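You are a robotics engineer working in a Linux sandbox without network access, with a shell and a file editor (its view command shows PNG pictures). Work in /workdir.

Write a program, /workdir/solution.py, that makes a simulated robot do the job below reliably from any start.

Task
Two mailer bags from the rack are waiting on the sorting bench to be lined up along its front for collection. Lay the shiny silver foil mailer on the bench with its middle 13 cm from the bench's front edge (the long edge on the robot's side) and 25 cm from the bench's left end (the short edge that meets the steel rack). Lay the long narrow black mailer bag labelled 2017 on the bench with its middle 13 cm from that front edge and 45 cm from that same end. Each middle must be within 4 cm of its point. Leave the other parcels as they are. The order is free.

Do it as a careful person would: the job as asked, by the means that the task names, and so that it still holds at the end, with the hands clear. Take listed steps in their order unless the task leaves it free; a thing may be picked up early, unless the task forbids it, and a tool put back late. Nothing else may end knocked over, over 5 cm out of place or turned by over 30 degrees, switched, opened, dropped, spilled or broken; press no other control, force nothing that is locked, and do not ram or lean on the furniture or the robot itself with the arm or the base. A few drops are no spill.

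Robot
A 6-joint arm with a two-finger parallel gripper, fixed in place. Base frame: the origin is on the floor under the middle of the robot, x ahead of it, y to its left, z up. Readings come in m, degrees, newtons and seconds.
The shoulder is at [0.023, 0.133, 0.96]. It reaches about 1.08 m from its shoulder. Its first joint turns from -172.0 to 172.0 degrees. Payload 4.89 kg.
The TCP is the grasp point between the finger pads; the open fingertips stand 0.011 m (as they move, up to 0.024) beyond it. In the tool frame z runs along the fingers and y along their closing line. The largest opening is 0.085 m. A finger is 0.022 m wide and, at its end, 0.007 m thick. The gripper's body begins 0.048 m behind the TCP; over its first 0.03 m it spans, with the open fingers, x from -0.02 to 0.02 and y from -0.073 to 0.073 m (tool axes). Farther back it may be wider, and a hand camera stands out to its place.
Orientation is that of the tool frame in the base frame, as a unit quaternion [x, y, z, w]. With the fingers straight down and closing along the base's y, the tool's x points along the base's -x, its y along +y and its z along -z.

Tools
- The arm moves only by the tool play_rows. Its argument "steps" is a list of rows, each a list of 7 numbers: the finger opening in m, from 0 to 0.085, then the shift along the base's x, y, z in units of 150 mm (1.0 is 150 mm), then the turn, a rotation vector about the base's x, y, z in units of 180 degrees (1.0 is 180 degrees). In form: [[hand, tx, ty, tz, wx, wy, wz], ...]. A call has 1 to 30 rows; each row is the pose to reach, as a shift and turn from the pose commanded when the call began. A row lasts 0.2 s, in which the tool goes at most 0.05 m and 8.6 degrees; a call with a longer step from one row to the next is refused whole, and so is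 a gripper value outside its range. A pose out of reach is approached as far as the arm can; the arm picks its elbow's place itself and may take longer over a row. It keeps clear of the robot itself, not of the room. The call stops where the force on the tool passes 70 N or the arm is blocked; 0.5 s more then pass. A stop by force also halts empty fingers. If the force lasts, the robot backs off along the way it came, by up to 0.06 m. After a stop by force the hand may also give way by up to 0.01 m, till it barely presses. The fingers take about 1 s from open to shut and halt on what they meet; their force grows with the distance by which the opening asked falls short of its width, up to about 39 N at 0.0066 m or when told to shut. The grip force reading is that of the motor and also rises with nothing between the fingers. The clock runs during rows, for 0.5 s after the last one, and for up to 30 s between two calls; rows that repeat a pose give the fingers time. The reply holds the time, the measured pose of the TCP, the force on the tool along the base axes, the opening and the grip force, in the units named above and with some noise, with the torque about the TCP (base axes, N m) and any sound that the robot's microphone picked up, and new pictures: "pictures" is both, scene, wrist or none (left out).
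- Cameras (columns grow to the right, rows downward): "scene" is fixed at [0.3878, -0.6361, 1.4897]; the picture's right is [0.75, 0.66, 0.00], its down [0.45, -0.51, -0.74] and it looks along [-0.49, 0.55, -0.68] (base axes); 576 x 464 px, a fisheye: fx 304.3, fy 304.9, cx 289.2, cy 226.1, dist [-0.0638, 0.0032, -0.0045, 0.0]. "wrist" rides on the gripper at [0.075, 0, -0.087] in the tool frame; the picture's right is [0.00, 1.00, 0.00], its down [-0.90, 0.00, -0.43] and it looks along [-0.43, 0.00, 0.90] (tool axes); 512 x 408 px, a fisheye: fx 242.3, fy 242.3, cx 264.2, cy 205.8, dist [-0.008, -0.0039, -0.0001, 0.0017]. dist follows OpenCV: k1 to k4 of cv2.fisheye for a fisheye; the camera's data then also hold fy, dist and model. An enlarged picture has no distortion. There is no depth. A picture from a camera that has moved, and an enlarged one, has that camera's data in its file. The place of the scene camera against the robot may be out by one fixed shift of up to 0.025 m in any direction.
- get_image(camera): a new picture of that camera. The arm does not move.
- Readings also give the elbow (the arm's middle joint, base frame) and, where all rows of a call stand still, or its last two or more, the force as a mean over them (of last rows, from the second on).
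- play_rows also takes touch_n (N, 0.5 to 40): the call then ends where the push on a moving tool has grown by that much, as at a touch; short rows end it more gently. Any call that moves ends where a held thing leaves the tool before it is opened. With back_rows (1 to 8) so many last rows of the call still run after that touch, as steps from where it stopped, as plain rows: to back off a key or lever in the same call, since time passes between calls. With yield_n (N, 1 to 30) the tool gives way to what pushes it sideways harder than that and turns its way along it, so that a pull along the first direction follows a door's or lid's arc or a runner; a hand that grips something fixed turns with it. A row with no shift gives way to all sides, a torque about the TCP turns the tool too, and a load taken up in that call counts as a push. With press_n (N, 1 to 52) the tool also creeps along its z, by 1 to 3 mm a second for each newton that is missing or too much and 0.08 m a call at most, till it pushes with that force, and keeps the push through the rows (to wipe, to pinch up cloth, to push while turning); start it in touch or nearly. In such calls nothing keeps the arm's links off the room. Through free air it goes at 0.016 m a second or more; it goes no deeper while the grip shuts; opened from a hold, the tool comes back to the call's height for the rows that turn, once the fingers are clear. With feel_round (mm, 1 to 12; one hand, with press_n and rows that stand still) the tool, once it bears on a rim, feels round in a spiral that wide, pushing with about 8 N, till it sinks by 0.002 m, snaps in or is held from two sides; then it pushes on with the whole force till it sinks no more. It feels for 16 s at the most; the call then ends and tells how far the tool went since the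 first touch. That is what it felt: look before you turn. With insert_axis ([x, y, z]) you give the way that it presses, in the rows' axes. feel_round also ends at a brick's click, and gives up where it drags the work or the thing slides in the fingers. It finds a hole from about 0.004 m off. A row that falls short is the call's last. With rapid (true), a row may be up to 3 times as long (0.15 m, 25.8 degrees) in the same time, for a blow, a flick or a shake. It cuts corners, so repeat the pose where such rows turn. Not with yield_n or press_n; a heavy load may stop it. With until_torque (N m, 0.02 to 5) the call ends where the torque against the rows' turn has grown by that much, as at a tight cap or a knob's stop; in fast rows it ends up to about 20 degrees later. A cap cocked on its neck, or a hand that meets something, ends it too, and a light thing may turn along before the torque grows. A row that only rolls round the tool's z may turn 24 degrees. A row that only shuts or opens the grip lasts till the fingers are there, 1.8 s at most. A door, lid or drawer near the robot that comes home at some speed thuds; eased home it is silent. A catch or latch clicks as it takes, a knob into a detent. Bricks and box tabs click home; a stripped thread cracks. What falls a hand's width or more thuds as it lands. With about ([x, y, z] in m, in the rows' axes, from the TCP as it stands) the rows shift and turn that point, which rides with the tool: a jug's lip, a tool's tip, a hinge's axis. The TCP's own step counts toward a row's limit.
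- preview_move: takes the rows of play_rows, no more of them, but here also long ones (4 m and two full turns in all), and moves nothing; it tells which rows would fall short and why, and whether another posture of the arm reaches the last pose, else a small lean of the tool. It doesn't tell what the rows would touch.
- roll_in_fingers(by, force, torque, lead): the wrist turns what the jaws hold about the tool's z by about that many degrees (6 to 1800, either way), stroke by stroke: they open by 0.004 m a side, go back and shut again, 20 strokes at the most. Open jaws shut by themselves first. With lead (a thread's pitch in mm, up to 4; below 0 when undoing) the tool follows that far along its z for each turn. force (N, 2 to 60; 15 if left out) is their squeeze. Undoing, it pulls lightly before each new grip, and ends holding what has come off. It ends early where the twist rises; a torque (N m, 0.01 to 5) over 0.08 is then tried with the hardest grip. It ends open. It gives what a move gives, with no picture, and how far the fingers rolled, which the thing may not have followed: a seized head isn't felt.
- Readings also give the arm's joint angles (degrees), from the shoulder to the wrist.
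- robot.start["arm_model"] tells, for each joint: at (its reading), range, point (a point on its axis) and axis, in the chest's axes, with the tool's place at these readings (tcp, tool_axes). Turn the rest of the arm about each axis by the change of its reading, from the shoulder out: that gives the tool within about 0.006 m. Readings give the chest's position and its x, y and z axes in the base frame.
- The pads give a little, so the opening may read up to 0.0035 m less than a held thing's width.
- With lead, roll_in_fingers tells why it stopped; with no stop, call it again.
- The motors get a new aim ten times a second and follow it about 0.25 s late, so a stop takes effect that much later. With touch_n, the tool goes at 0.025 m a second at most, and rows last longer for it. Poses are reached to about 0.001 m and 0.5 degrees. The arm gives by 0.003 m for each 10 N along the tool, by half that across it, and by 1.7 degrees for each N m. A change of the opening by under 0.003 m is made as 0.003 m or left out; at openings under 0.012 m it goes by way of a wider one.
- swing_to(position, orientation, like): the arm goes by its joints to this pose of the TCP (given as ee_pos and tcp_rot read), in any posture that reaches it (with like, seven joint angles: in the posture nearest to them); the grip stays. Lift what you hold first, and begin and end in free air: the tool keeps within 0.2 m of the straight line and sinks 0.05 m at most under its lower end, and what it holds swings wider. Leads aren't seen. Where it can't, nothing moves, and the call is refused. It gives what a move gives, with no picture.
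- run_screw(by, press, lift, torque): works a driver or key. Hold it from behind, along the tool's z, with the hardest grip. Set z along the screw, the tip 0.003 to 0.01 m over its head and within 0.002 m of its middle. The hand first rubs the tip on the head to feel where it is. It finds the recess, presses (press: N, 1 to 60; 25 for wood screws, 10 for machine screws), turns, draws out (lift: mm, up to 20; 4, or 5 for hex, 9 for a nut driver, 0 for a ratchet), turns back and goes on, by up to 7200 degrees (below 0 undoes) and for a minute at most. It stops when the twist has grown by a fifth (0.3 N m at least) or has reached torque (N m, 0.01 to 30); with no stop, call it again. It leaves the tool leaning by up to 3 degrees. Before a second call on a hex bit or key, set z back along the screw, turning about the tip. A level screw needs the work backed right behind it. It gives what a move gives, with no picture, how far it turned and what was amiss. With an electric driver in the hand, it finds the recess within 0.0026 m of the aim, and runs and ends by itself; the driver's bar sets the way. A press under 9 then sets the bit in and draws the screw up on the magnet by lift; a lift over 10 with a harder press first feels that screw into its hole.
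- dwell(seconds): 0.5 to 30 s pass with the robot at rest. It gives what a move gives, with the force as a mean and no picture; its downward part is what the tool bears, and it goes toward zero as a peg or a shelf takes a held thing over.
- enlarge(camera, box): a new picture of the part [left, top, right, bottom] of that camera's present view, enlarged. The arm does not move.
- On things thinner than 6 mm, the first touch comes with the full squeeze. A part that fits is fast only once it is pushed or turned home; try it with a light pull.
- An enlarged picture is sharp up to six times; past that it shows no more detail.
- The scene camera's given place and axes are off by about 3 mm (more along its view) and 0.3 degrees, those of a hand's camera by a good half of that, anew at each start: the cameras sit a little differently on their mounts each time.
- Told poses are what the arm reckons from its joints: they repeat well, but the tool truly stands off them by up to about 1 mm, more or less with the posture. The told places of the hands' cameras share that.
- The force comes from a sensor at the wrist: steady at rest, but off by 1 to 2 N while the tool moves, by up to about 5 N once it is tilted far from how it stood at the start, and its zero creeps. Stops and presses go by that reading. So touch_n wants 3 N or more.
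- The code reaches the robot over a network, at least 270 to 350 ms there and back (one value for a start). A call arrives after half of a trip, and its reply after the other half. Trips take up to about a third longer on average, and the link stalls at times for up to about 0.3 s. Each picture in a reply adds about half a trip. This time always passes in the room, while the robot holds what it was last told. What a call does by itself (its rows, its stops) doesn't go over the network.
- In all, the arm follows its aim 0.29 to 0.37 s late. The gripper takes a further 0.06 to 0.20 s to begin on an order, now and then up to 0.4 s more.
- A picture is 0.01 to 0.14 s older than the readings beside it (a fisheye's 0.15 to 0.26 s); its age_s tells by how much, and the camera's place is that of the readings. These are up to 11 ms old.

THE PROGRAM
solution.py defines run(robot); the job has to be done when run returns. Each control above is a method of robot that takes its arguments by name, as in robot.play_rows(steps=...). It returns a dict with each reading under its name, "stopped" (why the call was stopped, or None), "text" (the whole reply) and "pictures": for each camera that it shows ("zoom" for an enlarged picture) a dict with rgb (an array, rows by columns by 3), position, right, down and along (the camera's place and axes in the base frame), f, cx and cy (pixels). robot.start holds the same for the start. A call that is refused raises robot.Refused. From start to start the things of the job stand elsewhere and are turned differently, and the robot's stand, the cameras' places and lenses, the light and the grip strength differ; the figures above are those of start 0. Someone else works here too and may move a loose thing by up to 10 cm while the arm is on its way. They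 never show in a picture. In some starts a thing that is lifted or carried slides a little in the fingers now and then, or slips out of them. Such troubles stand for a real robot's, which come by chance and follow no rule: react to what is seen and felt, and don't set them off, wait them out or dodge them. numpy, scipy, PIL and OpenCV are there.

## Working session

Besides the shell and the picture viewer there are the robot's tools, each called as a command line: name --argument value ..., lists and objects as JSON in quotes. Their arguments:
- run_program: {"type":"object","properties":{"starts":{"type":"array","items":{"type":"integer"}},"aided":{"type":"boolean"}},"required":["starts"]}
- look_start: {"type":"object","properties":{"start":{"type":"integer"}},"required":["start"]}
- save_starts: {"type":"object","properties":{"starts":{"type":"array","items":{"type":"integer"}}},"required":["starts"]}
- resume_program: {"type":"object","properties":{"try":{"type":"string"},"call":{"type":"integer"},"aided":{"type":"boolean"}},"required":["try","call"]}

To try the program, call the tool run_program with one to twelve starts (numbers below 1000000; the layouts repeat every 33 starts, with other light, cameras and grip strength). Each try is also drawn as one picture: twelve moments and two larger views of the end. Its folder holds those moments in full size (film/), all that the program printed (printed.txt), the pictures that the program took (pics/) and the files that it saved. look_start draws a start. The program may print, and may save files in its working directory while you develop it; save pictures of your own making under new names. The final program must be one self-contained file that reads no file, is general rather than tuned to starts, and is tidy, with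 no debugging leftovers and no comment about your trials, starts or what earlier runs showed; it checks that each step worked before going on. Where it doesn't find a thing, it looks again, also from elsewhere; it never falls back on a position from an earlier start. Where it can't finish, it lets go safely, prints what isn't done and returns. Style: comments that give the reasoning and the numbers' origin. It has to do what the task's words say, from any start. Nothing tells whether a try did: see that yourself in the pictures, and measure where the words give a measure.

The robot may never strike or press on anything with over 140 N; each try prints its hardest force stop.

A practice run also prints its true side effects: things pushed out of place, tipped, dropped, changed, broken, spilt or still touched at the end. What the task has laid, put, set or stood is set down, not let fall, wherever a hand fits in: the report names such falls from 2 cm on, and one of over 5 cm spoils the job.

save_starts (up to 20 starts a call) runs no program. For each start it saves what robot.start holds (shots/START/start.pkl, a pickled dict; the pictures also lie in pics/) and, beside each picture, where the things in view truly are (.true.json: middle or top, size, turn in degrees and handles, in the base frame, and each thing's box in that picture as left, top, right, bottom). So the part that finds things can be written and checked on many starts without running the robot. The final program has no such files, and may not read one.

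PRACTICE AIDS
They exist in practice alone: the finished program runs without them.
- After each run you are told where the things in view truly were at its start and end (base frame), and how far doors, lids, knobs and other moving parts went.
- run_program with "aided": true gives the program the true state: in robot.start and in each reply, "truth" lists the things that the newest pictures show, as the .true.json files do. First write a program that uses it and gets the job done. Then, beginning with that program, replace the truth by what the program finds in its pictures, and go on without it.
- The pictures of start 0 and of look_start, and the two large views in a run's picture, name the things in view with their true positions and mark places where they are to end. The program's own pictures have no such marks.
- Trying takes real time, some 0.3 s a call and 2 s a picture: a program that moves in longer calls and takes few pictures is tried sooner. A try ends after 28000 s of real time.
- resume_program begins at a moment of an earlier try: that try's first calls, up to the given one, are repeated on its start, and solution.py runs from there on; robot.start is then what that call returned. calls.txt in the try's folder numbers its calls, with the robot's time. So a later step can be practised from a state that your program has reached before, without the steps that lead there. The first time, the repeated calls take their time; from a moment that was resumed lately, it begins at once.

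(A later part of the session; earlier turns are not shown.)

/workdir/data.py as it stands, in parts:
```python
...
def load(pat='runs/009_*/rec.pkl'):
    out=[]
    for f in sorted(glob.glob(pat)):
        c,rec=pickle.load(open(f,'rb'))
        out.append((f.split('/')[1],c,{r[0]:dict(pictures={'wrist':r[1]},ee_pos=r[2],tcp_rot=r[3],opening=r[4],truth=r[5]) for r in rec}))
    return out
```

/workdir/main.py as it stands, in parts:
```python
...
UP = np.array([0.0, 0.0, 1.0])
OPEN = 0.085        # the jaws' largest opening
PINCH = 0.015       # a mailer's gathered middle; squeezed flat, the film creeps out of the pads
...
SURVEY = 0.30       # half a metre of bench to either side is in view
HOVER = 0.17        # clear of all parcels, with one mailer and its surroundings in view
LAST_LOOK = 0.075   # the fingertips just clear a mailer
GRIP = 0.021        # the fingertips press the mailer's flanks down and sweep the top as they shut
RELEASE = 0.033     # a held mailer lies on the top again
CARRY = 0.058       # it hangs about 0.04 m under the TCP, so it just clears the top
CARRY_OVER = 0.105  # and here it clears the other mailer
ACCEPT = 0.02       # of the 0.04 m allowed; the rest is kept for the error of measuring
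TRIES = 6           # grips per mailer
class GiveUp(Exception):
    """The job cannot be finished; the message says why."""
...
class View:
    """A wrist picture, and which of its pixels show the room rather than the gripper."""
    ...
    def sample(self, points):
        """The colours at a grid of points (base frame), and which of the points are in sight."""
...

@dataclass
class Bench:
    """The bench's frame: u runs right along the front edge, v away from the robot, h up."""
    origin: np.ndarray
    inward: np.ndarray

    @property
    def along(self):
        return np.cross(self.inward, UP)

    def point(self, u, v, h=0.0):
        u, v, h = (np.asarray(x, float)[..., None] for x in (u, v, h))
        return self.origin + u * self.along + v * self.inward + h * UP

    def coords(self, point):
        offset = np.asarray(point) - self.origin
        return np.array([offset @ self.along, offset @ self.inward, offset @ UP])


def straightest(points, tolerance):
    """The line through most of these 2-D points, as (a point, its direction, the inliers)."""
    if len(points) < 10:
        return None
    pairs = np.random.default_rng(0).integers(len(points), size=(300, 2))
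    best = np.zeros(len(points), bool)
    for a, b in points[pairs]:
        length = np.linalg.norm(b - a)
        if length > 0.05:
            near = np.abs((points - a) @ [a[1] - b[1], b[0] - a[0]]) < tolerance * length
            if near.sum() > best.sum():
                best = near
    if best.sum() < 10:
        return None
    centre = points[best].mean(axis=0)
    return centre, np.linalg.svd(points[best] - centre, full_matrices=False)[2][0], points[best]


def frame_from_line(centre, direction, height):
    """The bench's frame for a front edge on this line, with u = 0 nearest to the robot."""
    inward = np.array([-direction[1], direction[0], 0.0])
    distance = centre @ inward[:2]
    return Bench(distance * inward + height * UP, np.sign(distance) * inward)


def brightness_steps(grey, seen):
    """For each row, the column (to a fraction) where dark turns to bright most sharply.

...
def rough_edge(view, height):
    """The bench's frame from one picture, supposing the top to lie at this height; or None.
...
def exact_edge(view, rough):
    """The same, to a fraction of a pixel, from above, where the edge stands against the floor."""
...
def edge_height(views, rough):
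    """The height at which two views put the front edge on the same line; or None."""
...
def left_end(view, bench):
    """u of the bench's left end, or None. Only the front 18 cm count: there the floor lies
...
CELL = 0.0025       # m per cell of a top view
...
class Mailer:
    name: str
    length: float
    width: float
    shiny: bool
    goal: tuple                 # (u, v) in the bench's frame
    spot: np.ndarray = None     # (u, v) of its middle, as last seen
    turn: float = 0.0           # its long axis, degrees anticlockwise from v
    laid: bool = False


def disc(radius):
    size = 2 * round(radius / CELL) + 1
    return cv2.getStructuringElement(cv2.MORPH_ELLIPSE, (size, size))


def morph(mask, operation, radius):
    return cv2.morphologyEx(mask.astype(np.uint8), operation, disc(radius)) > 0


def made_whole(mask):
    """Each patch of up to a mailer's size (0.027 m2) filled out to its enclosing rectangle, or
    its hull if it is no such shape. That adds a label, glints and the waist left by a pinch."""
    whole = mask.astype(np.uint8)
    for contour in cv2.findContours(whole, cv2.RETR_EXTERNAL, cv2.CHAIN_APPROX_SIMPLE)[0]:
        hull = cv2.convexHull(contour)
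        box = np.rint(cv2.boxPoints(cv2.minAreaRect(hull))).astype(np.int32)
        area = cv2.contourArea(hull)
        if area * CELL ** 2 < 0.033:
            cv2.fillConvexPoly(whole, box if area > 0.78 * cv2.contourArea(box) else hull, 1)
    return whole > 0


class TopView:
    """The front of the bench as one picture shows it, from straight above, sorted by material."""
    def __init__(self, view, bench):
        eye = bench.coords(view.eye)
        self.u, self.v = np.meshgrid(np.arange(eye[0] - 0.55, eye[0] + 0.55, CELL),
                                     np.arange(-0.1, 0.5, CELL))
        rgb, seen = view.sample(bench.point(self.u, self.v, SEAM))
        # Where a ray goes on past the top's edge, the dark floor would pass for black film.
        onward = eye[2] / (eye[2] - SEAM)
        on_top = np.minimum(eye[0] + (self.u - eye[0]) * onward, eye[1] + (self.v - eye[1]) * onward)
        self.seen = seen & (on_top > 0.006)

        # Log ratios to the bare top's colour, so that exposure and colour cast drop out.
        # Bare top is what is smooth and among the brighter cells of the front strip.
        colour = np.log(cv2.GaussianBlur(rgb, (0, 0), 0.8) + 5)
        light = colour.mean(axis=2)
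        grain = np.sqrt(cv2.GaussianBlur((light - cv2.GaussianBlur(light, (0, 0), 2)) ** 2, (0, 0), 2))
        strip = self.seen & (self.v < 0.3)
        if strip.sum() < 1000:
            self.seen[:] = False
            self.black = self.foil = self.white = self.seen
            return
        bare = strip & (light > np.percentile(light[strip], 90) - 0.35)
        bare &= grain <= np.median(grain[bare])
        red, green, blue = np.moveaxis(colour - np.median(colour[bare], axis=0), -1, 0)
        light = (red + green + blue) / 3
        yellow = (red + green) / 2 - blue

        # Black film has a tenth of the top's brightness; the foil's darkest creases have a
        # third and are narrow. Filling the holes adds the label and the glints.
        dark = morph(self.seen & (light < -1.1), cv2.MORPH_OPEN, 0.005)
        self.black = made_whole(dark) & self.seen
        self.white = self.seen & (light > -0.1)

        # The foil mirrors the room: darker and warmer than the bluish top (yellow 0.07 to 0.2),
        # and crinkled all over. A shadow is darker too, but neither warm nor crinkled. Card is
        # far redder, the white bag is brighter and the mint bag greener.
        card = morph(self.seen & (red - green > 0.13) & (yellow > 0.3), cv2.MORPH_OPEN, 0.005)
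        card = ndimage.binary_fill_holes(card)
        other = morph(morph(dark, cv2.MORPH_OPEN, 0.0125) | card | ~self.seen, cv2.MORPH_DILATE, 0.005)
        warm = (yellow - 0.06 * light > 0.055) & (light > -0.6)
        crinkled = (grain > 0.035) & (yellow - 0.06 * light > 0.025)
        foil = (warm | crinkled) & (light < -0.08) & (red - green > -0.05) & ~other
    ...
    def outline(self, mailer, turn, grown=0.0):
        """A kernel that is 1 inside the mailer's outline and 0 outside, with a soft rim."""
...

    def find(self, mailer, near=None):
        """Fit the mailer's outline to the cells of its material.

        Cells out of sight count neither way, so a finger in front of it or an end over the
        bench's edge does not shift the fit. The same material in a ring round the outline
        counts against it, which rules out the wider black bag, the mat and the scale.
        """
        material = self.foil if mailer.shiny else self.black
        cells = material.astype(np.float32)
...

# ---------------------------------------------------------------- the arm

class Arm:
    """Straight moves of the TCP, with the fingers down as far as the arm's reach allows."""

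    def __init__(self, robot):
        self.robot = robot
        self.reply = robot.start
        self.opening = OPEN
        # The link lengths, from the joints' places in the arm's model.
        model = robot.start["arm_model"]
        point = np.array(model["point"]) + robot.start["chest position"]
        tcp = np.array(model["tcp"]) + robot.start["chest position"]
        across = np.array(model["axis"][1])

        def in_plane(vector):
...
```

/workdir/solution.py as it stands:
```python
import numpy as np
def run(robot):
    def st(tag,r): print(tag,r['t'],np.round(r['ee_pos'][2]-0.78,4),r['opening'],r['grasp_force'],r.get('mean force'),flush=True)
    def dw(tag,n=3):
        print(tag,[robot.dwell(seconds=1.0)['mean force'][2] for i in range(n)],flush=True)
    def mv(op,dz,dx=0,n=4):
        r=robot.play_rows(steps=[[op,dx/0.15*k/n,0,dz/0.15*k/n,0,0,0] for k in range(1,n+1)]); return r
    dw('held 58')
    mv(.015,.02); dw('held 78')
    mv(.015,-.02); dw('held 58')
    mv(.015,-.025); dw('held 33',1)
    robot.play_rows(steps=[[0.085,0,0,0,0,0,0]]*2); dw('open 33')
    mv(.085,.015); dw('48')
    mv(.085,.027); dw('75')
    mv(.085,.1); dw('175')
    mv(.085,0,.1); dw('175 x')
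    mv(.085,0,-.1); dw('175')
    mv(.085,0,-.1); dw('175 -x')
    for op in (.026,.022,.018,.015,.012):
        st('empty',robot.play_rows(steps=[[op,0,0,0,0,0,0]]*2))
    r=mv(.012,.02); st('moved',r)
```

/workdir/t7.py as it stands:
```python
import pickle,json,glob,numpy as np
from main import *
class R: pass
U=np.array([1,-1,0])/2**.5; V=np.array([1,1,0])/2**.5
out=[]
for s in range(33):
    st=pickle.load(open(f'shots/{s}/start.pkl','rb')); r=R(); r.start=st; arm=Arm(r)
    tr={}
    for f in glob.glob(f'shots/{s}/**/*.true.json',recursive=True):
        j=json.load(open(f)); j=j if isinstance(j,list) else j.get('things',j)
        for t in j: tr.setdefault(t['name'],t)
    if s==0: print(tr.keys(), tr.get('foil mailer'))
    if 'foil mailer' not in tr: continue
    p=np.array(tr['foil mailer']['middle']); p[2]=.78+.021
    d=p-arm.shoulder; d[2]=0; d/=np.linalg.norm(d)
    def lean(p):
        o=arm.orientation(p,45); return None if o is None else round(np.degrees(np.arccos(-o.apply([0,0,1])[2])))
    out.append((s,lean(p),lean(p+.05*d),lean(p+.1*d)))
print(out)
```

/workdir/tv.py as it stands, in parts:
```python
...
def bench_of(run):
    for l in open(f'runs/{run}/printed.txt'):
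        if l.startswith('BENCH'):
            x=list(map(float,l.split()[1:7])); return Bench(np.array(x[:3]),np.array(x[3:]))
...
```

View /workdir/pics/a.png

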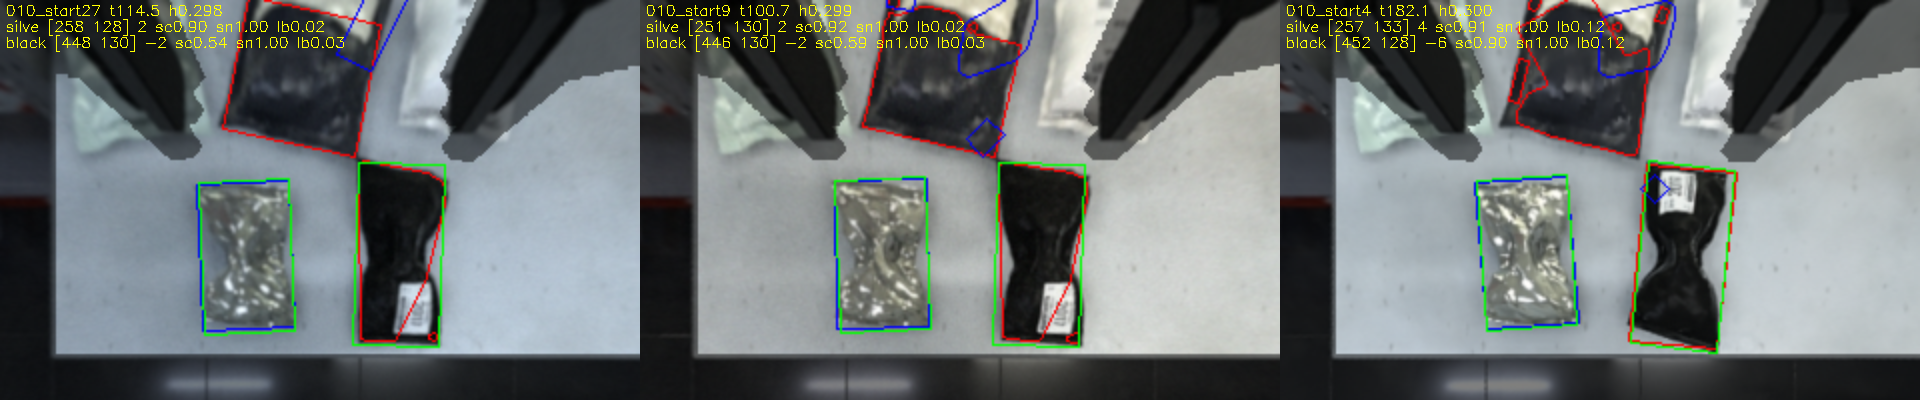

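```bash
cd /workdir && sed -i "s/\['middle'\]/['centre']/" t7.py && python3 t7.py | tail -1; cp main.py main_v1.py; python3 - <<'E'
import re
s=open('main.py').read()

# ---- find(): soft prior
old=s[s.index('    def find(self, mailer, near=None):'):s.index('@dataclass\nclass Sighting')]
new='''    def find(self, mailer):
        """Fit the mailer's outline to the cells of its material; a perfect fit scores 1.

        Cells out of sight count neither way, so a finger in front of it or an end over the
        bench's edge does not shift the fit. The same material in a ring round the outline
        counts against it, which rules out the wider dark bag, the mat and the scale.
        """
        material = self.foil if mailer.shiny else self.black
        cells = material.astype(np.float32)
        votes = np.where(material, 1, np.where(self.seen, -0.8, -0.1)).astype(np.float32)
        # Away from where it was (it may have been moved by 0.1 m), only a clear match will do.
        away = np.inf if mailer.spot is None else np.hypot(self.u - mailer.spot[0], self.v - mailer.spot[1])
        doubt = np.interp(away, [0.12, 0.2], [0, 0.35])
        beyond = (self.v < 0) | (self.v > 0.32)     # off the bench, or out of the arm's reach

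        def fit(turn):
            inside = self.outline(mailer, turn)
            ring = self.outline(mailer, turn, 0.035) - self.outline(mailer, turn, 0.012)
            score = (summed(votes, inside) - summed(cells, ring)) / inside.sum() - doubt
            score[beyond] = -1
            cell = np.unravel_index(score.argmax(), score.shape)
            return score[cell], turn, cell

        coarse = max(fit(turn) for turn in range(-90, 90, 12))
        score, turn, cell = max(fit(coarse[1] + change) for change in range(-6, 7, 2))
        inside = self.outline(mailer, turn)
        shares = [float(summed(mask.astype(np.float32), inside)[cell] / inside.sum())
                  for mask in (self.seen, material, self.white & material)]
        return Sighting(np.array([self.u[cell], self.v[cell]]), turn, float(score), *shares)


'''
s=s.replace(old,new)
old=s[s.index('@dataclass\nclass Sighting'):s.index('# ---------------------------------------------------------------- the arm')]
s=s.replace(old,'')
s=s.replace('''def disc(radius):
    size = 2 * round(radius / CELL) + 1
    return cv2.getStructuringElement(cv2.MORPH_ELLIPSE, (size, size))


def morph(mask, operation, radius):
    return cv2.morphologyEx(mask.astype(np.uint8), operation, disc(radius)) > 0
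''','''@dataclass
class Sighting:
    spot: np.ndarray
    turn: float
    score: float
    seen: float                 # the share of the outline that is in sight
    filled: float               # the share that is of the right material
    label: float                # the share that is white


def morph(mask, operation, radius):
    size = 2 * round(radius / CELL) + 1
    disc = cv2.getStructuringElement(cv2.MORPH_ELLIPSE, (size, size))
    return cv2.morphologyEx(mask.astype(np.uint8), operation, disc) > 0


def summed(cells, kernel):
    return cv2.filter2D(cells, -1, kernel, borderType=cv2.BORDER_CONSTANT)
''')
s=s.replace('area > 0.78 * cv2.contourArea(box)','area > 0.7 * cv2.contourArea(box)')
s=s.replace('''    laid: bool = False
''','''    in_view: bool = False       # the latest search found it
    set_down: bool = False      # the hand laid it where it is; it did not slip or fall there
    tries: int = 0

    @property
    def skew(self):
        """Its turn from square to the edge, -90 to 90 degrees: either end may point inward."""
        return (self.turn + 90) % 180 - 90

    @property
    def laid(self):
        """Near its point, and square enough (25 degrees) to stay off its neighbour."""
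        return (self.in_view and self.set_down and abs(self.skew) <= 25
                and np.linalg.norm(self.spot - self.goal) <= ACCEPT)

    def box(self, spot, turn, margin=0.0):
        """Its outline there as OpenCV's rotated rectangle, in mm."""
        return tuple(1000 * np.asarray(spot)), (1000 * (self.width + margin), 1000 * (self.length + margin)), turn
''')
s=s.replace('''            self.black = self.foil = self.white = self.seen
''','''            self.black = self.foil = self.white = self.seen
            self.light = light
''')
s=s.replace('''        self.white = self.seen & (light > -0.1)
''','''        self.white = self.seen & (light > -0.1)
        self.light = light
''')

old=s[s.index('    @property\n    def position(self):'):]
new='''    @property
    def position(self):
        return np.array(self.reply["ee_pos"], float)

    @property
    def pose(self):
        """Position, lean and heading, as they are measured now."""
        tool = Rotation.from_quat(self.reply["tcp_rot"])
        axis = np.cross(tool.apply(UP), UP)
        lean = axis / max(np.linalg.norm(axis), 1e-9) * np.arcsin(min(np.linalg.norm(axis), 1))
        x, y, _ = (Rotation.from_rotvec(-lean) * tool).apply([-1, 0, 0])
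        return np.r_[self.position, lean, np.arctan2(y, x)]

    @staticmethod
    def orientation(pose):
        return Rotation.from_rotvec(pose[3:6]) * Rotation.from_euler("yz", [np.pi, pose[6]])

    def lean(self, position):
        """The least outward lean (a rotation vector) that brings `position` in reach; or None."""
        x, y, z = position - self.shoulder
        out = np.sqrt(x * x + y * y - self.sideways ** 2)
        bearing = np.arctan2(y, x) - np.arctan2(self.sideways, out)
        for angle in np.radians(np.arange(0, 45, 0.5)):
            sin, cos = np.sin(angle), np.cos(angle)
            if np.hypot(out - self.wrist * cos - self.tool * sin,
                        z - self.wrist * sin + self.tool * cos) <= self.stretch:
                return angle * np.array([np.sin(bearing), -np.cos(bearing), 0])
        return None

    def follow(self, waypoints, step=0.04, **options):
        """Go through (position, heading in degrees) by rows of at most `step` m; True on arrival.

        The heading is counted through as a number, since the short way round can run into the
        last joint's stop. Rows count from the commanded pose, which is not told; the measured
        one stands in for it, and is up to 0.01 m off it after a touch.
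        """
        poses = [self.pose]
        for position, heading in waypoints:
            lean = self.lean(position)
            if lean is None:
                return False
            start, end = poses[-1], np.r_[position, lean, np.radians(heading)]
            # A row may go 0.05 m and 8.6 degrees: 0.04 m and 7 degrees at the most are used.
            count = int(max(np.linalg.norm((end - start)[:3]),
                            np.linalg.norm((end - start)[3:]) * 0.04 / np.radians(7)) / step) + 1
            poses += list(np.linspace(start, end, count + 1)[1:])
        for first in range(0, len(poses) - 1, 30):
            start, *chunk = poses[first:first + 31]
            rows = [[self.opening, *((pose - start)[:3] / 0.15).tolist(),
                     *((self.orientation(pose) * self.orientation(start).inv()).as_rotvec() / np.pi).tolist()]
                    for pose in chunk]
            self.reply = self.robot.play_rows(steps=rows, **options)
            if self.reply["stopped"] or np.linalg.norm(self.position - chunk[-1][:3]) > 0.02:
                return False
        return True

    def set_jaws(self, opening):
        """A first row that only works the jaws lasts till they are there; a second steadies them."""
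        self.opening = opening
        self.reply = self.robot.play_rows(steps=[[opening, 0, 0, 0, 0, 0, 0]] * 2)

    def wait(self, seconds):
        self.reply = self.robot.dwell(seconds=seconds)

    def look(self):
        """A picture at rest: two still rows outlast the arm's lag and the picture's age."""
        self.reply = self.robot.play_rows(steps=[[self.opening, 0, 0, 0, 0, 0, 0]] * 2, pictures="wrist")
        return View(self.reply)


# ---------------------------------------------------------------- the job

class Job:
    def __init__(self, robot):
        self.arm = Arm(robot)
        self.start_view = View(robot.start)
        self.bench = None
        # Goals from the task; sizes are those of the bags' outlines seen from above.
        self.foil = Mailer("silver foil mailer", 0.19, 0.113, True, (0.25, 0.13))
        self.black = Mailer("black mailer 2017", 0.228, 0.108, False, (0.45, 0.13))
        self.mailers = (self.foil, self.black)

    def other(self, mailer):
        return self.black if mailer is self.foil else self.foil

    def here(self):
        """The hand's u, v, h and turn (degrees anticlockwise from v)."""
        return np.r_[self.bench.coords(self.arm.position), np.degrees(self.arm.pose[6]) - self.bench.facing]

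    def move(self, *waypoints, **options):
        """Go through waypoints (u, v, h, turn) of the bench's frame; True on arrival."""
        return self.arm.follow([(self.bench.point(u, v, h), self.bench.facing + turn)
                                for u, v, h, turn in waypoints], **options)

    def move_to_height(self, h, **options):
        u, v, _, turn = self.here()
        return self.move((u, v, h, turn), **options)

    def look_from(self, u, v, h, turn=0.0):
        """Take a picture from there, or from as near as the arm reaches, rising clear first."""
        if self.here()[2] < HOVER - 0.02:
            self.move_to_height(HOVER)
        point = self.bench.point(u, v, h)
        while self.arm.lean(point) is None:
            point += 0.02 * (self.arm.shoulder - point)
        if not self.move((*self.bench.coords(point), turn)) and self.arm.reply["stopped"]:
            raise GiveUp(f"the arm was stopped on its way ({self.arm.reply['stopped']})")
        return self.arm.look()

    # ---- finding the bench

    def first_sight_of_bench(self):
        """A rough frame. The height supposed here, a usual workbench's, is measured next."""
        bench = rough_edge(self.start_view, 0.8)
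        bearings = [45, 20, 70, 0]      # round the side to which the arm stands at the start
        while bench is None:
            if not bearings:
                raise GiveUp("the bench was not found")
            bearing = bearings.pop(0)
            position = np.array([0.62 * np.cos(np.radians(bearing)), 0.62 * np.sin(np.radians(bearing)), 1.1])
            self.arm.follow([(position, bearing)])
            bench = rough_edge(self.arm.look(), 0.8)
        return bench

    def measure_bench(self):
        """Put the frame's origin at the top's front left corner."""
        self.bench = self.first_sight_of_bench()
        # The camera is 0.075 m behind the TCP. Right above the edge it gives the edge's line
        # whatever the height; lower and farther in it gives the height.
        for u in (-0.1, -0.2, 0.0):
            above = self.look_from(u, 0.09, SURVEY)
            edge = exact_edge(above, self.bench) or rough_edge(above, self.bench.origin[2])
            if edge is None:
                continue
            self.bench = edge
            height = edge_height((above, self.look_from(u, 0.17, HOVER)), self.bench)
            if height is None or abs(height - self.bench.origin[2]) > 0.1:
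                continue
            self.bench.origin[2] = height
            self.bench = exact_edge(above, self.bench) or self.bench
            end = left_end(above, self.bench)
            if end is not None:
                self.bench.origin = self.bench.point(end, 0)
                return
        raise GiveUp("the bench's front left corner could not be measured")

    # ---- finding the mailers

    def sight(self, top, mailer):
        """Note where this view shows the mailer, if it shows it well."""
        found = top.find(mailer)
        # From over 45 degrees aside, a bag's bulge would shift its outline.
        aside = abs(found.spot[0] - top.eye[0]) > top.eye[2]
        # At first sight the black one must show its label, about a tenth of its face.
        unlabelled = mailer.spot is None and not mailer.shiny and found.label < 0.015
        if found.seen < 0.75 or found.score < 0.3 or aside or unlabelled:
            return False
        mailer.spot, mailer.turn = found.spot, found.turn
        return True

    def search(self, first):
        """Look from above, first at this place along the bench, till both mailers are seen."""
        for mailer in self.mailers:
            mailer.in_view = False
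        for u, v in ((first, 0.1), (0.7, 0.1), (0.35, 0.1), (0.95, 0.06), (0.55, 0.2), (0.85, 0.16)):
            top = TopView(self.look_from(u, v, SURVEY), self.bench)
            for mailer in self.mailers:
                mailer.in_view = mailer.in_view or self.sight(top, mailer)
            if all(mailer.in_view for mailer in self.mailers):
                return

    # ---- moving a mailer

    def hand_turn(self, mailer):
        """The jaws close across the mailer's width. Of the two headings that do so, the nearer
        one is taken, if it is within 105 degrees of v, which the last joint allows."""
        turns = [turn for turn in mailer.skew + np.array([-180, 0, 180]) if abs(turn) <= 105]
        return min(turns, key=lambda turn: abs(turn - self.here()[3]))

    def still_there(self, mailer, tolerance):
        found = TopView(self.arm.look(), self.bench).find(mailer)
        return found.filled > 0.6 * found.seen and np.linalg.norm(found.spot - mailer.spot) < tolerance

    def close_in(self, mailer):
        """Press the open fingers onto the mailer's middle. It can be moved while the hand is on
        its way, so it is looked at from close above, at the last moment and once in touch."""
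        for _ in range(4):
            aim = mailer.spot
            top = TopView(self.look_from(*aim, HOVER, self.hand_turn(mailer)), self.bench)
            if not self.sight(top, mailer):
                return False
            self.sight(top, self.other(mailer))
            if np.linalg.norm(mailer.spot - aim) > 0.04:
                continue
            turn = self.hand_turn(mailer)
            if not self.move((*mailer.spot, HOVER - 0.03, turn), (*mailer.spot, LAST_LOOK, turn), step=0.025):
                return False
            if not self.still_there(mailer, 0.025):
                continue
            self.move((*mailer.spot, GRIP, turn), step=0.005, touch_n=12)
            if self.here()[2] < GRIP + 0.03 and self.still_there(mailer, 0.03):
                return True
        return False

    def holding(self):
        """The gathered film presses back with 3 N and more; empty jaws read under 0.5 N."""
        return self.arm.reply["grasp_force"] > 1.5

    def route(self, mailer):
        """Waypoints to the goal: off the parcels behind first, then along the front strip while
        turning square. Low all the way, so that a slip is no fall, except over the other mailer."""
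        u, v, _, turn = self.here()
        start, lane, goal = np.array([(u, v, turn), (u, min(v, mailer.goal[1]), turn), (*mailer.goal, 0)])
        poses = [start]
        for end in (lane, goal):
            count = int(np.abs((end - poses[-1]) / [0.02, 0.02, 4]).max()) + 1
            poses += list(np.linspace(poses[-1], end, count + 1)[1:])
        heights = np.full(len(poses), CARRY)
        other = self.other(mailer)
        if other.spot is not None:
            obstacle = other.box(other.spot, other.turn)
            for index, pose in enumerate(poses):
                if cv2.rotatedRectangleIntersection(mailer.box(pose[:2], pose[2], 0.01), obstacle)[0]:
                    # Ramps of 16 mm a waypoint lead up to and down from the high stretch.
                    heights = np.maximum(heights, CARRY_OVER - 0.016 * np.abs(np.arange(len(poses)) - index))
        return [(u, v, h, turn) for (u, v, turn), h in zip(poses, heights)]

    def carry(self, mailer):
        """Pinch the mailer, take it to its goal and lower it onto the top. False if it got away."""
        self.arm.set_jaws(PINCH)
        if not self.holding():
            return False
        route = self.route(mailer)
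        if not (self.move(route[0], step=0.012) and self.holding()):
            return False
        arrived = self.move(*route[1:], step=0.03)
        mailer.spot = self.here()[:2]
        if not (arrived and self.holding()):
            return False
        self.move((*mailer.goal, RELEASE, 0.0), step=0.005, touch_n=8)
        return self.holding()

    def let_go(self):
        """Open the jaws, but only low down, in case they still hold something; then withdraw.

        A fingertip can stay caught in a fold of the film and would take the bag up with it.
        The hand therefore rises a little and looks whether anything came along. If so, it waits
        low down, where the bag's own weight draws it off the finger without a fall.
        """
        if self.arm.opening == OPEN:
            return True
        if self.here()[2] > RELEASE + 0.012:
            self.move_to_height(RELEASE, step=0.005, touch_n=4)
        self.arm.set_jaws(OPEN)
        low = max(self.here()[2], RELEASE) + 0.012
        for _ in range(6):
            self.move_to_height(low, step=0.006)
            before = self.arm.look()
            self.move_to_height(low + 0.015, step=0.008)
            if stirred(before, self.arm.look(), self.bench, self.here()) < STIR:
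                self.move_to_height(low + 0.04, step=0.012)
                return True
            self.move_to_height(low, step=0.006)
            self.arm.wait(8)
        return False

    def lay_mailers(self):
        """The foil goes first: its point is the farther, so nothing passes over a laid mailer."""
        self.search(0.7)
        while True:
            waiting = [m for m in self.mailers if m.in_view and not m.laid and m.tries < TRIES]
            if not waiting:
                return
            mailer = waiting[0]
            mailer.tries += 1
            mailer.set_down = self.close_in(mailer) and self.carry(mailer)
            if not self.let_go():
                mailer.in_view = False
                raise GiveUp(f"the {mailer.name} does not come off the fingers")
            # Near the goals, the view from between them measures both.
            u = self.here()[0]
            self.search(0.35 if u < 0.55 else min(u, 0.85))


def run(robot):
    job = Job(robot)
    try:
        job.measure_bench()
        job.lay_mailers()
    except (GiveUp, robot.Refused) as trouble:
        print(f"Stopped early: {trouble}.")
        job.let_go()
    for mailer in job.mailers:
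        if mailer.laid:
            print(f"The {mailer.name} lies {100 * mailer.spot[1]:.1f} cm from the front edge "
                  f"and {100 * mailer.spot[0]:.1f} cm from the left end.")
        else:
            print(f"Not done: the {mailer.name} is not laid at its point.")
'''
s=s.replace(old,new)
s=s.replace('''    def point(self, u, v, h=0.0):''','''    @property
    def facing(self):
        """The heading of v, in degrees from the base's x."""
        return np.degrees(np.arctan2(self.inward[1], self.inward[0]))

    def point(self, u, v, h=0.0):''')
s=s.replace('''        eye = bench.coords(view.eye)
        self.u, self.v = np.meshgrid(np.arange(eye[0] - 0.55''','''        self.eye = eye = bench.coords(view.eye)
        self.u, self.v = np.meshgrid(np.arange(eye[0] - 0.55''')
s=s.replace('''    """Straight moves of the TCP, with the fingers down as far as the arm's reach allows."""''','''    """Straight moves of the TCP, with the fingers down as far as the arm's reach allows.

    A pose is a position, a lean (the rotation vector from fingers straight down) and a heading:
    the way the hand's camera faces, with the jaws closing across it.
    """''')
s=s.replace('''# ---------------------------------------------------------------- the arm
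''','''STIR = 0.2


def stirred(before, after, bench, hand):
    """How unlike two views show the top within 0.12 m of the hand: 0 if nothing moved."""
    steps = np.arange(-0.12, 0.12, CELL)
    u, v = np.meshgrid(hand[0] + steps, hand[1] + steps)
    unlike = []
    for h in np.arange(0, 0.046, 0.005):
        (first, seen), (second, seen_too) = (view.sample(bench.point(u, v, h)) for view in (before, after))
        seen &= seen_too & (v > 0.01)
        first, second = (np.log(rgb.mean(axis=2) + 5) for rgb in (first, second))
        unlike.append(1 - np.corrcoef(first[seen], second[seen])[0, 1])
    return min(unlike)


# ---------------------------------------------------------------- the arm
''')
open('main.py','w').write(s)
E
cat > dbg.py <<'E'


# ======== development logging only
import pickle as _pk
_run = run
_LOG = []
_F = open('trace.txt', 'w')
def _say(*a): print(*a, file=_F, flush=True)
def _wrap(cls, name, show):
    f = getattr(cls, name)
    def g(self, *a, **k):
        r = f(self, *a, **k); show(self, r, a, k); return r
    setattr(cls, name, g)
def _st(j):
    r = j.arm.reply
    return f"t{r['t']} at{np.round(j.here()*[1000,1000,1000,1]).astype(int)} ln{np.degrees(np.linalg.norm(j.arm.pose[3:6])):.0f} op{r['opening']*1000:.1f} gf{r['grasp_force']} Fz{r.get('mean force', r['wrist_force'])[2]} {(r['stopped'] or '')[:60]} {r.get('sound','')}"
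_wrap(TopView, 'find', lambda s, r, a, k: _say(f"    find {a[0].name[:6]} {np.round(r.spot*1000).astype(int)} {r.turn} sc{r.score:.2f} sn{r.seen:.2f} fl{r.filled:.2f} lb{r.label:.3f}"))
_wrap(Job, 'move', lambda s, r, a, k: _say('  move', '' if r else 'FALSE', _st(s)))
_wrap(Job, 'holding', lambda s, r, a, k: _say('  HOLD', r, _st(s)))
_wrap(Job, 'close_in', lambda s, r, a, k: _say('CLOSE_IN', a[0].name, r))
_wrap(Job, 'carry', lambda s, r, a, k: _say('CARRY', a[0].name, r))
_wrap(Job, 'measure_bench', lambda s, r, a, k: _say('BENCH', *np.round(s.bench.origin, 4), *np.round(s.bench.inward, 4)))
_wrap(Arm, 'look', lambda s, r, a, k: _LOG.append({k: v for k, v in s.reply.items() if k != 'text'}))
_stirred = stirred
def stirred(*a):
    r = _stirred(*a); _say('STIR', len(_LOG) - 1, np.round(r, 3)); return r
def run(robot):
    try: _run(robot)
    finally: _pk.dump(_LOG, open('log.pkl', 'wb'))
E
cat > t8.py <<'E'
import json,cv2,numpy as np,pickle
from main import *
b=Bench(np.array([0.206,0.8413,0.7794]),np.array([0.71,0.7042,0]))
L=pickle.load(open('runs/010_start4/log.pkl','rb'))
V=[]
for n,z in zip((86,88,90,92,93,94),(.8155,.8226,.8329,.8429,.8527,.8631)):
    j=json.load(open(f'runs/011_start4/pics/0{n}_wrist.json'))
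    cam=dict(L[0]['pictures']['wrist']); cam.update({k:j[k] for k in ('position','right','down','along')})
    cam['rgb']=cv2.imread(f'runs/011_start4/pics/0{n}_wrist.png')[...,::-1]
    V.append(View(dict(pictures={'wrist':cam},ee_pos=np.array([.6155,.6134,z]),tcp_rot=[-0.382,0.924,-0.003,0.003],opening=.0848)))
print([round(stirred(V[i],V[i+1],b,[.45,.13]),3) for i in range(5)])
class R: pass
r=R(); r.start=pickle.load(open('shots/4/start.pkl','rb')); a=Arm(r)
for rep in L[3:12]:
    a.reply=rep; p=a.pose
    print(np.round(np.degrees(p[3:]),1), np.degrees((a.orientation(p)*Rotation.from_quat(rep['tcp_rot']).inv()).magnitude()).round(3))
E
python3 t8.py
```

```text
[(0, 2, 15, 30), (1, 1, 14, 29), (2, 0, 0, 0), (3, 0, 12, 26), (4, 9, 22, None), (5, 0, 2, 14), (6, 0, 0, 5), (7, 0, 9, 23), (8, 0, 0, 0), (9, 0, 0, 0), (10, 0, 0, 0), (11, 0, 0, 10), (12, 0, 0, 2), (13, 6, 18, 36), (14, 0, 2, 14), (15, 0, 6, 19), (16, 0, 0, 11), (17, 0, 0, 9), (18, 0, 0, 1), (19, 0, 0, 1), (20, 0, 0, 0), (21, 0, 0, 10), (22, 0, 7, 21), (23, 0, 6, 19), (24, 0, 7, 20), (25, 0, 0, 5), (26, 0, 11, 25), (27, 0, 0, 10), (28, 0, 0, 12), (29, 0, 7, 19), (30, 0, 0, 8), (31, 0, 12, 26), (32, 0, 0, 0)]
[np.float64(0.054), np.float64(0.192), np.float64(0.116), np.float64(0.225), np.float64(0.003)]
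[ 0.  -0.   0.  44.5] 0.0
[  3.8 -14.5   0.  132.8] 0.0
[  3.3 -11.5   0.  138.8] 0.0
[   4.3  -15.5    0.  -169.6] 0.0
[   4.3  -15.5    0.  -169.6] 0.0
[   4.3  -15.5    0.  -169.6] 0.0
[   3.4  -15.5    0.  -168.5] 0.0
[   2.8  -15.3    0.  -168.4] 0.0
[ 1.5 -6.8  0.  45.3] 0.0
```

```bash
cd /workdir && sed -i 's/^STIR = 0.2/STIR = 0.06/' main.py && cat main.py dbg.py > solution.py && sed -i "s#runs/{run}/printed.txt#runs/{run}/trace.txt#" tv.py
```

```text
(no output)
```

run_program --starts '[33,34,35,36,37,38,39,40,41,42,43,44]'

```text
start 33: the program ran to its end; ended at 145 s after 56 calls; force stops 0; side effects: none; picture: runs/014_start33/film.png
truly, at the start (base frame, m): foil mailer middle [0.915, 0.354, 0.799], turned 133.0 degrees; sorting bench front top [0.894, 0.329, 0.78], turned -45.0 degrees; mailer bag middle [0.756, 0.469, 0.805], turned 45.0 degrees
truly, at the end (base frame, m): foil mailer middle [0.473, 0.761, 0.795]; sorting bench front top [0.894, 0.329, 0.78], turned -45.0 degrees; mailer bag middle [0.756, 0.469, 0.805], turned 45.0 degrees; mailer bag middle [0.704, 0.868, 0.809], turned -45.0 degrees; mailer bag middle [0.553, 1.024, 0.801], turned -45.0 degrees; mailer bag middle [0.863, 0.737, 0.807], turned -45.0 degrees
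truly, parts that move: flat kitchen scale tare button slides from 0 (shut) to 2 (open) mm: -0 at the start, -0 to -0 on the way, -0 at the end
Stopped early: the silver foil mailer does not come off the fingers.
Not done: the silver foil mailer is not laid at its point.
Not done: the black mailer 2017 is not laid at its point.

start 34: the program ran to its end; ended at 162 s after 74 calls; force stops 0; side effects: none; picture: runs/014_start34/film.png
truly, at the start (base frame, m): foil mailer middle [0.908, 0.358, 0.799], turned 147.0 degrees; sorting bench front top [0.894, 0.329, 0.78], turned -45.0 degrees; mailer bag middle [0.756, 0.469, 0.805], turned 45.0 degrees
truly, at the end (base frame, m): foil mailer middle [0.483, 0.738, 0.795]; sorting bench front top [0.894, 0.329, 0.78], turned -45.0 degrees; mailer bag middle [0.617, 0.619, 0.796]; mailer bag middle [0.704, 0.868, 0.809], turned -45.0 degrees; mailer bag middle [0.863, 0.737, 0.807], turned -45.0 degrees
truly, parts that move: flat kitchen scale tare button slides from 0 (shut) to 2 (open) mm: -0 at the start, -0 to -0 on the way, -0 at the end
The silver foil mailer lies 12.5 cm from the front edge and 26.6 cm from the left end.
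The black mailer 2017 lies 13.5 cm from the front edge and 44.6 cm from the left end.

start 35: the program ran to its end; ended at 113 s after 50 calls; force stops 0; side effects: none; picture: runs/014_start35/film.png
truly, at the start (base frame, m): foil mailer middle [0.76, 0.307, 0.799], turned 28.0 degrees; sorting bench front top [0.788, 0.293, 0.78], turned -45.0 degrees; mailer bag middle [0.65, 0.433, 0.805], turned 45.0 degrees
truly, at the end (base frame, m): foil mailer middle [0.367, 0.726, 0.795]; sorting bench front top [0.788, 0.293, 0.78], turned -45.0 degrees; mailer bag middle [0.512, 0.581, 0.796]; mailer bag middle [0.598, 0.833, 0.809], turned -45.0 degrees; mailer bag middle [0.757, 0.702, 0.807], turned -45.0 degrees
The silver foil mailer lies 13.3 cm from the front edge and 24.6 cm from the left end.
The black mailer 2017 lies 13.5 cm from the front edge and 45.3 cm from the left end.

start 36: the program ran to its end; ended at 169 s after 63 calls; force stops 0; side effects: none; picture: runs/014_start36/film.png
truly, at the start (base frame, m): foil mailer middle [0.914, 0.326, 0.799], turned 180.0 degrees; sorting bench front top [0.894, 0.329, 0.78], turned -45.0 degrees; mailer bag middle [0.756, 0.469, 0.805], turned 45.0 degrees
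truly, at the end (base frame, m): foil mailer middle [0.48, 0.751, 0.795]; sorting bench front top [0.894, 0.329, 0.78], turned -45.0 degrees; mailer bag middle [0.756, 0.469, 0.805], turned 45.0 degrees; mailer bag middle [0.703, 0.868, 0.809], turned -45.0 degrees; mailer bag middle [0.553, 1.024, 0.801], turned -45.0 degrees; mailer bag middle [0.863, 0.738, 0.807], turned -45.0 degrees
truly, parts that move: flat kitchen scale tare button slides from 0 (shut) to 2 (open) mm: -0 at the start, -0 to -0 on the way, -0 at the end
Stopped early: the silver foil mailer does not come off the fingers.
Not done: the silver foil mailer is not laid at its point.
Not done: the black mailer 2017 is not laid at its point.

start 37: the program ran to its end; ended at 109 s after 47 calls; force stops 0; side effects: none; picture: runs/014_start37/film.png
truly, at the start (base frame, m): foil mailer middle [0.934, 0.378, 0.799], turned 143.0 degrees; sorting bench front top [0.894, 0.329, 0.78], turned -45.0 degrees; mailer bag middle [0.756, 0.469, 0.805], turned 45.0 degrees
truly, at the end (base frame, m): foil mailer middle [0.469, 0.767, 0.795]; sorting bench front top [0.894, 0.329, 0.78], turned -45.0 degrees; mailer bag middle [0.623, 0.615, 0.796]; mailer bag middle [0.704, 0.868, 0.809], turned -45.0 degrees; mailer bag middle [0.863, 0.737, 0.807], turned -45.0 degrees
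truly, parts that move: flat kitchen scale tare button slides from 0 (shut) to 2 (open) mm: -0 at the start, -0 to -0 on the way, -0 at the end
The silver foil mailer lies 13.5 cm from the front edge and 23.7 cm from the left end.
The black mailer 2017 lies 13.3 cm from the front edge and 45.2 cm from the left end.

start 38: the program ran to its end; ended at 114 s after 52 calls; force stops 0; side effects: none; picture: runs/014_start38/film.png
truly, at the start (base frame, m): foil mailer middle [0.877, 0.297, 0.799], turned -35.0 degrees; sorting bench front top [0.859, 0.293, 0.78], turned -45.0 degrees; mailer bag middle [0.721, 0.433, 0.805], turned 45.0 degrees
truly, at the end (base frame, m): foil mailer middle [0.448, 0.714, 0.794]; sorting bench front top [0.859, 0.293, 0.78], turned -45.0 degrees; mailer bag middle [0.593, 0.573, 0.796]; mailer bag middle [0.668, 0.833, 0.809], turned -45.0 degrees; mailer bag middle [0.828, 0.702, 0.807], turned -45.0 degrees
truly, parts that move: flat kitchen scale tare button slides from 0 (shut) to 2 (open) mm: -0 at the start, -0 to -0 on the way, -0 at the end
The silver foil mailer lies 13.0 cm from the front edge and 25.6 cm from the left end.
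The black mailer 2017 lies 13.3 cm from the front edge and 46.1 cm from the left end.

start 39: the program ran to its end; ended at 275 s after 113 calls; force stops 0; side effects: none; picture: runs/014_start39/film.png
truly, at the start (base frame, m): foil mailer middle [0.844, 0.286, 0.799], turned 142.0 degrees; sorting bench front top [0.859, 0.293, 0.78], turned -45.0 degrees; mailer bag middle [0.721, 0.433, 0.805], turned 45.0 degrees
truly, at the end (base frame, m): foil mailer middle [0.445, 0.712, 0.799]; sorting bench front top [0.859, 0.293, 0.78], turned -45.0 degrees; mailer bag middle [0.592, 0.569, 0.796]; mailer bag middle [0.668, 0.833, 0.809], turned -45.0 degrees; mailer bag middle [0.518, 0.988, 0.801], turned -45.0 degrees; mailer bag middle [0.828, 0.702, 0.807], turned -45.0 degrees
truly, parts that move: flat kitchen scale tare button slides from 0 (shut) to 2 (open) mm: -0 at the start, -0 to -0 on the way, -0 at the end
Stopped early: the silver foil mailer does not come off the fingers.
Not done: the silver foil mailer is not laid at its point.
The black mailer 2017 lies 13.0 cm from the front edge and 46.1 cm from the left end.

start 40: the program ran to its end; ended at 119 s after 52 calls; force stops 0; side effects: none; picture: runs/014_start40/film.png
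truly, at the start (base frame, m): foil mailer middle [0.899, 0.334, 0.799], turned 45.0 degrees; sorting bench front top [0.894, 0.329, 0.78], turned -45.0 degrees; mailer bag middle [0.751, 0.499, 0.805], turned 140.0 degrees
truly, at the end (base frame, m): foil mailer middle [0.483, 0.752, 0.795]; sorting bench front top [0.894, 0.329, 0.78], turned -45.0 degrees; mailer bag middle [0.627, 0.603, 0.796]; mailer bag middle [0.703, 0.868, 0.809], turned -45.0 degrees; mailer bag middle [0.863, 0.738, 0.807], turned -45.0 degrees
The silver foil mailer lies 13.3 cm from the front edge and 25.7 cm from the left end.
The black mailer 2017 lies 12.8 cm from the front edge and 46.7 cm from the left end.

start 41: the program ran to its end; ended at 147 s after 56 calls; force stops 0; side effects: none; picture: runs/014_start41/film.png
truly, at the start (base frame, m): foil mailer middle [0.793, 0.298, 0.799], turned 45.0 degrees; sorting bench front top [0.788, 0.294, 0.78], turned -45.0 degrees; mailer bag middle [0.652, 0.457, 0.805], turned 44.0 degrees
truly, at the end (base frame, m): foil mailer middle [0.364, 0.726, 0.795]; sorting bench front top [0.788, 0.294, 0.78], turned -45.0 degrees; mailer bag middle [0.652, 0.457, 0.805], turned 44.0 degrees; mailer bag middle [0.597, 0.833, 0.809], turned -45.0 degrees; mailer bag middle [0.447, 0.988, 0.801], turned -45.0 degrees; mailer bag middle [0.757, 0.702, 0.807], turned -45.0 degrees
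truly, parts that move: flat kitchen scale tare button slides from 0 (shut) to 2 (open) mm: -0 at the start, -0 to -0 on the way, -0 at the end
Stopped early: the silver foil mailer does not come off the fingers.
Not done: the silver foil mailer is not laid at its point.
Not done: the black mailer 2017 is not laid at its point.

start 42: the program ran to its end; ended at 119 s after 51 calls; force stops 0; side effects: none; picture: runs/014_start42/film.png
truly, at the start (base frame, m): foil mailer middle [0.828, 0.263, 0.799], turned 45.0 degrees; sorting bench front top [0.824, 0.258, 0.78], turned -45.0 degrees; mailer bag middle [0.672, 0.412, 0.805], turned 143.0 degrees
truly, at the end (base frame, m): foil mailer middle [0.403, 0.688, 0.795]; sorting bench front top [0.824, 0.258, 0.78], turned -45.0 degrees; mailer bag middle [0.557, 0.532, 0.796]; mailer bag middle [0.633, 0.797, 0.809], turned -45.0 degrees; mailer bag middle [0.792, 0.667, 0.807], turned -45.0 degrees
The silver foil mailer lies 13.0 cm from the front edge and 24.5 cm from the left end.
The black mailer 2017 lies 12.5 cm from the front edge and 45.8 cm from the left end.

start 43: the program ran to its end; ended at 142 s after 53 calls; force stops 0; side effects: none; picture: runs/014_start43/film.png
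truly, at the start (base frame, m): foil mailer middle [0.761, 0.304, 0.799], turned -141.0 degrees; sorting bench front top [0.788, 0.293, 0.78], turned -45.0 degrees; mailer bag middle [0.643, 0.45, 0.805], turned 49.0 degrees
truly, at the end (base frame, m): foil mailer middle [0.377, 0.71, 0.795]; sorting bench front top [0.788, 0.293, 0.78], turned -45.0 degrees; mailer bag middle [0.643, 0.45, 0.805], turned 49.0 degrees; mailer bag middle [0.598, 0.833, 0.809], turned -45.0 degrees; mailer bag middle [0.447, 0.988, 0.801], turned -45.0 degrees; mailer bag middle [0.757, 0.702, 0.807], turned -45.0 degrees
Stopped early: the silver foil mailer does not come off the fingers.
Not done: the silver foil mailer is not laid at its point.
Not done: the black mailer 2017 is not laid at its point.

start 44: the program ran to its end; ended at 123 s after 53 calls; force stops 0; side effects: none; picture: runs/014_start44/film.png
truly, at the start (base frame, m): foil mailer middle [0.864, 0.298, 0.799], turned 45.0 degrees; sorting bench front top [0.859, 0.293, 0.78], turned -45.0 degrees; mailer bag middle [0.684, 0.437, 0.805], turned 138.0 degrees
truly, at the end (base frame, m): foil mailer middle [0.442, 0.718, 0.795]; sorting bench front top [0.859, 0.293, 0.78], turned -45.0 degrees; mailer bag middle [0.571, 0.587, 0.796]; mailer bag middle [0.668, 0.833, 0.809], turned -45.0 degrees; mailer bag middle [0.828, 0.702, 0.807], turned -45.0 degrees
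The silver foil mailer lies 13.0 cm from the front edge and 25.2 cm from the left end.
The black mailer 2017 lies 12.8 cm from the front edge and 44.2 cm from the left end.
```

```bash
cd /workdir; for s in $(seq 33 44); do echo -n "$s: "; grep -E "^(STIR|CARRY)" runs/014_start$s/trace.txt | sed 's/CARRY silver foil mailer/F/; s/CARRY black mailer 2017/B/; s/STIR //' | tr '\n' ';'; echo; done; python3 - <<'E'
import pickle,cv2,numpy as np
ims=[]
for s in (33,36,39):
    L=pickle.load(open(f'runs/014_start{s}/log.pkl','rb'))
    ims.append(np.hstack([L[i]['pictures']['wrist']['rgb'][...,::-1] for i in (-2,-1)]))
cv2.imwrite('pics/a.png',np.vstack(ims))
E
```

```text
33: F True;8 0.071;10 0.065;12 0.069;14 0.075;16 0.066;18 0.073;
34: F True;8 0.065;10 0.056;B True;25 0.012;
35: F True;7 0.088;9 0.054;B True;15 0.016;
36: F True;11 0.096;13 0.07;15 0.068;17 0.067;19 0.079;21 0.065;
37: F True;8 0.056;B True;14 0.01;
38: F True;7 0.041;B True;16 0.016;
39: F True;8 0.055;B True;14 0.016;B True;20 0.022;F True;26 0.097;28 0.094;30 0.093;32 0.088;34 0.091;36 0.093;
40: F True;10 0.04;B True;16 0.014;
41: F True;8 0.084;10 0.077;12 0.081;14 0.077;16 0.076;18 0.066;
42: F True;7 0.077;9 0.06;B True;15 0.018;
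43: F True;7 0.105;9 0.08;11 0.072;13 0.07;15 0.084;17 0.085;
44: F True;8 0.075;10 0.052;B True;16 0.018;
```

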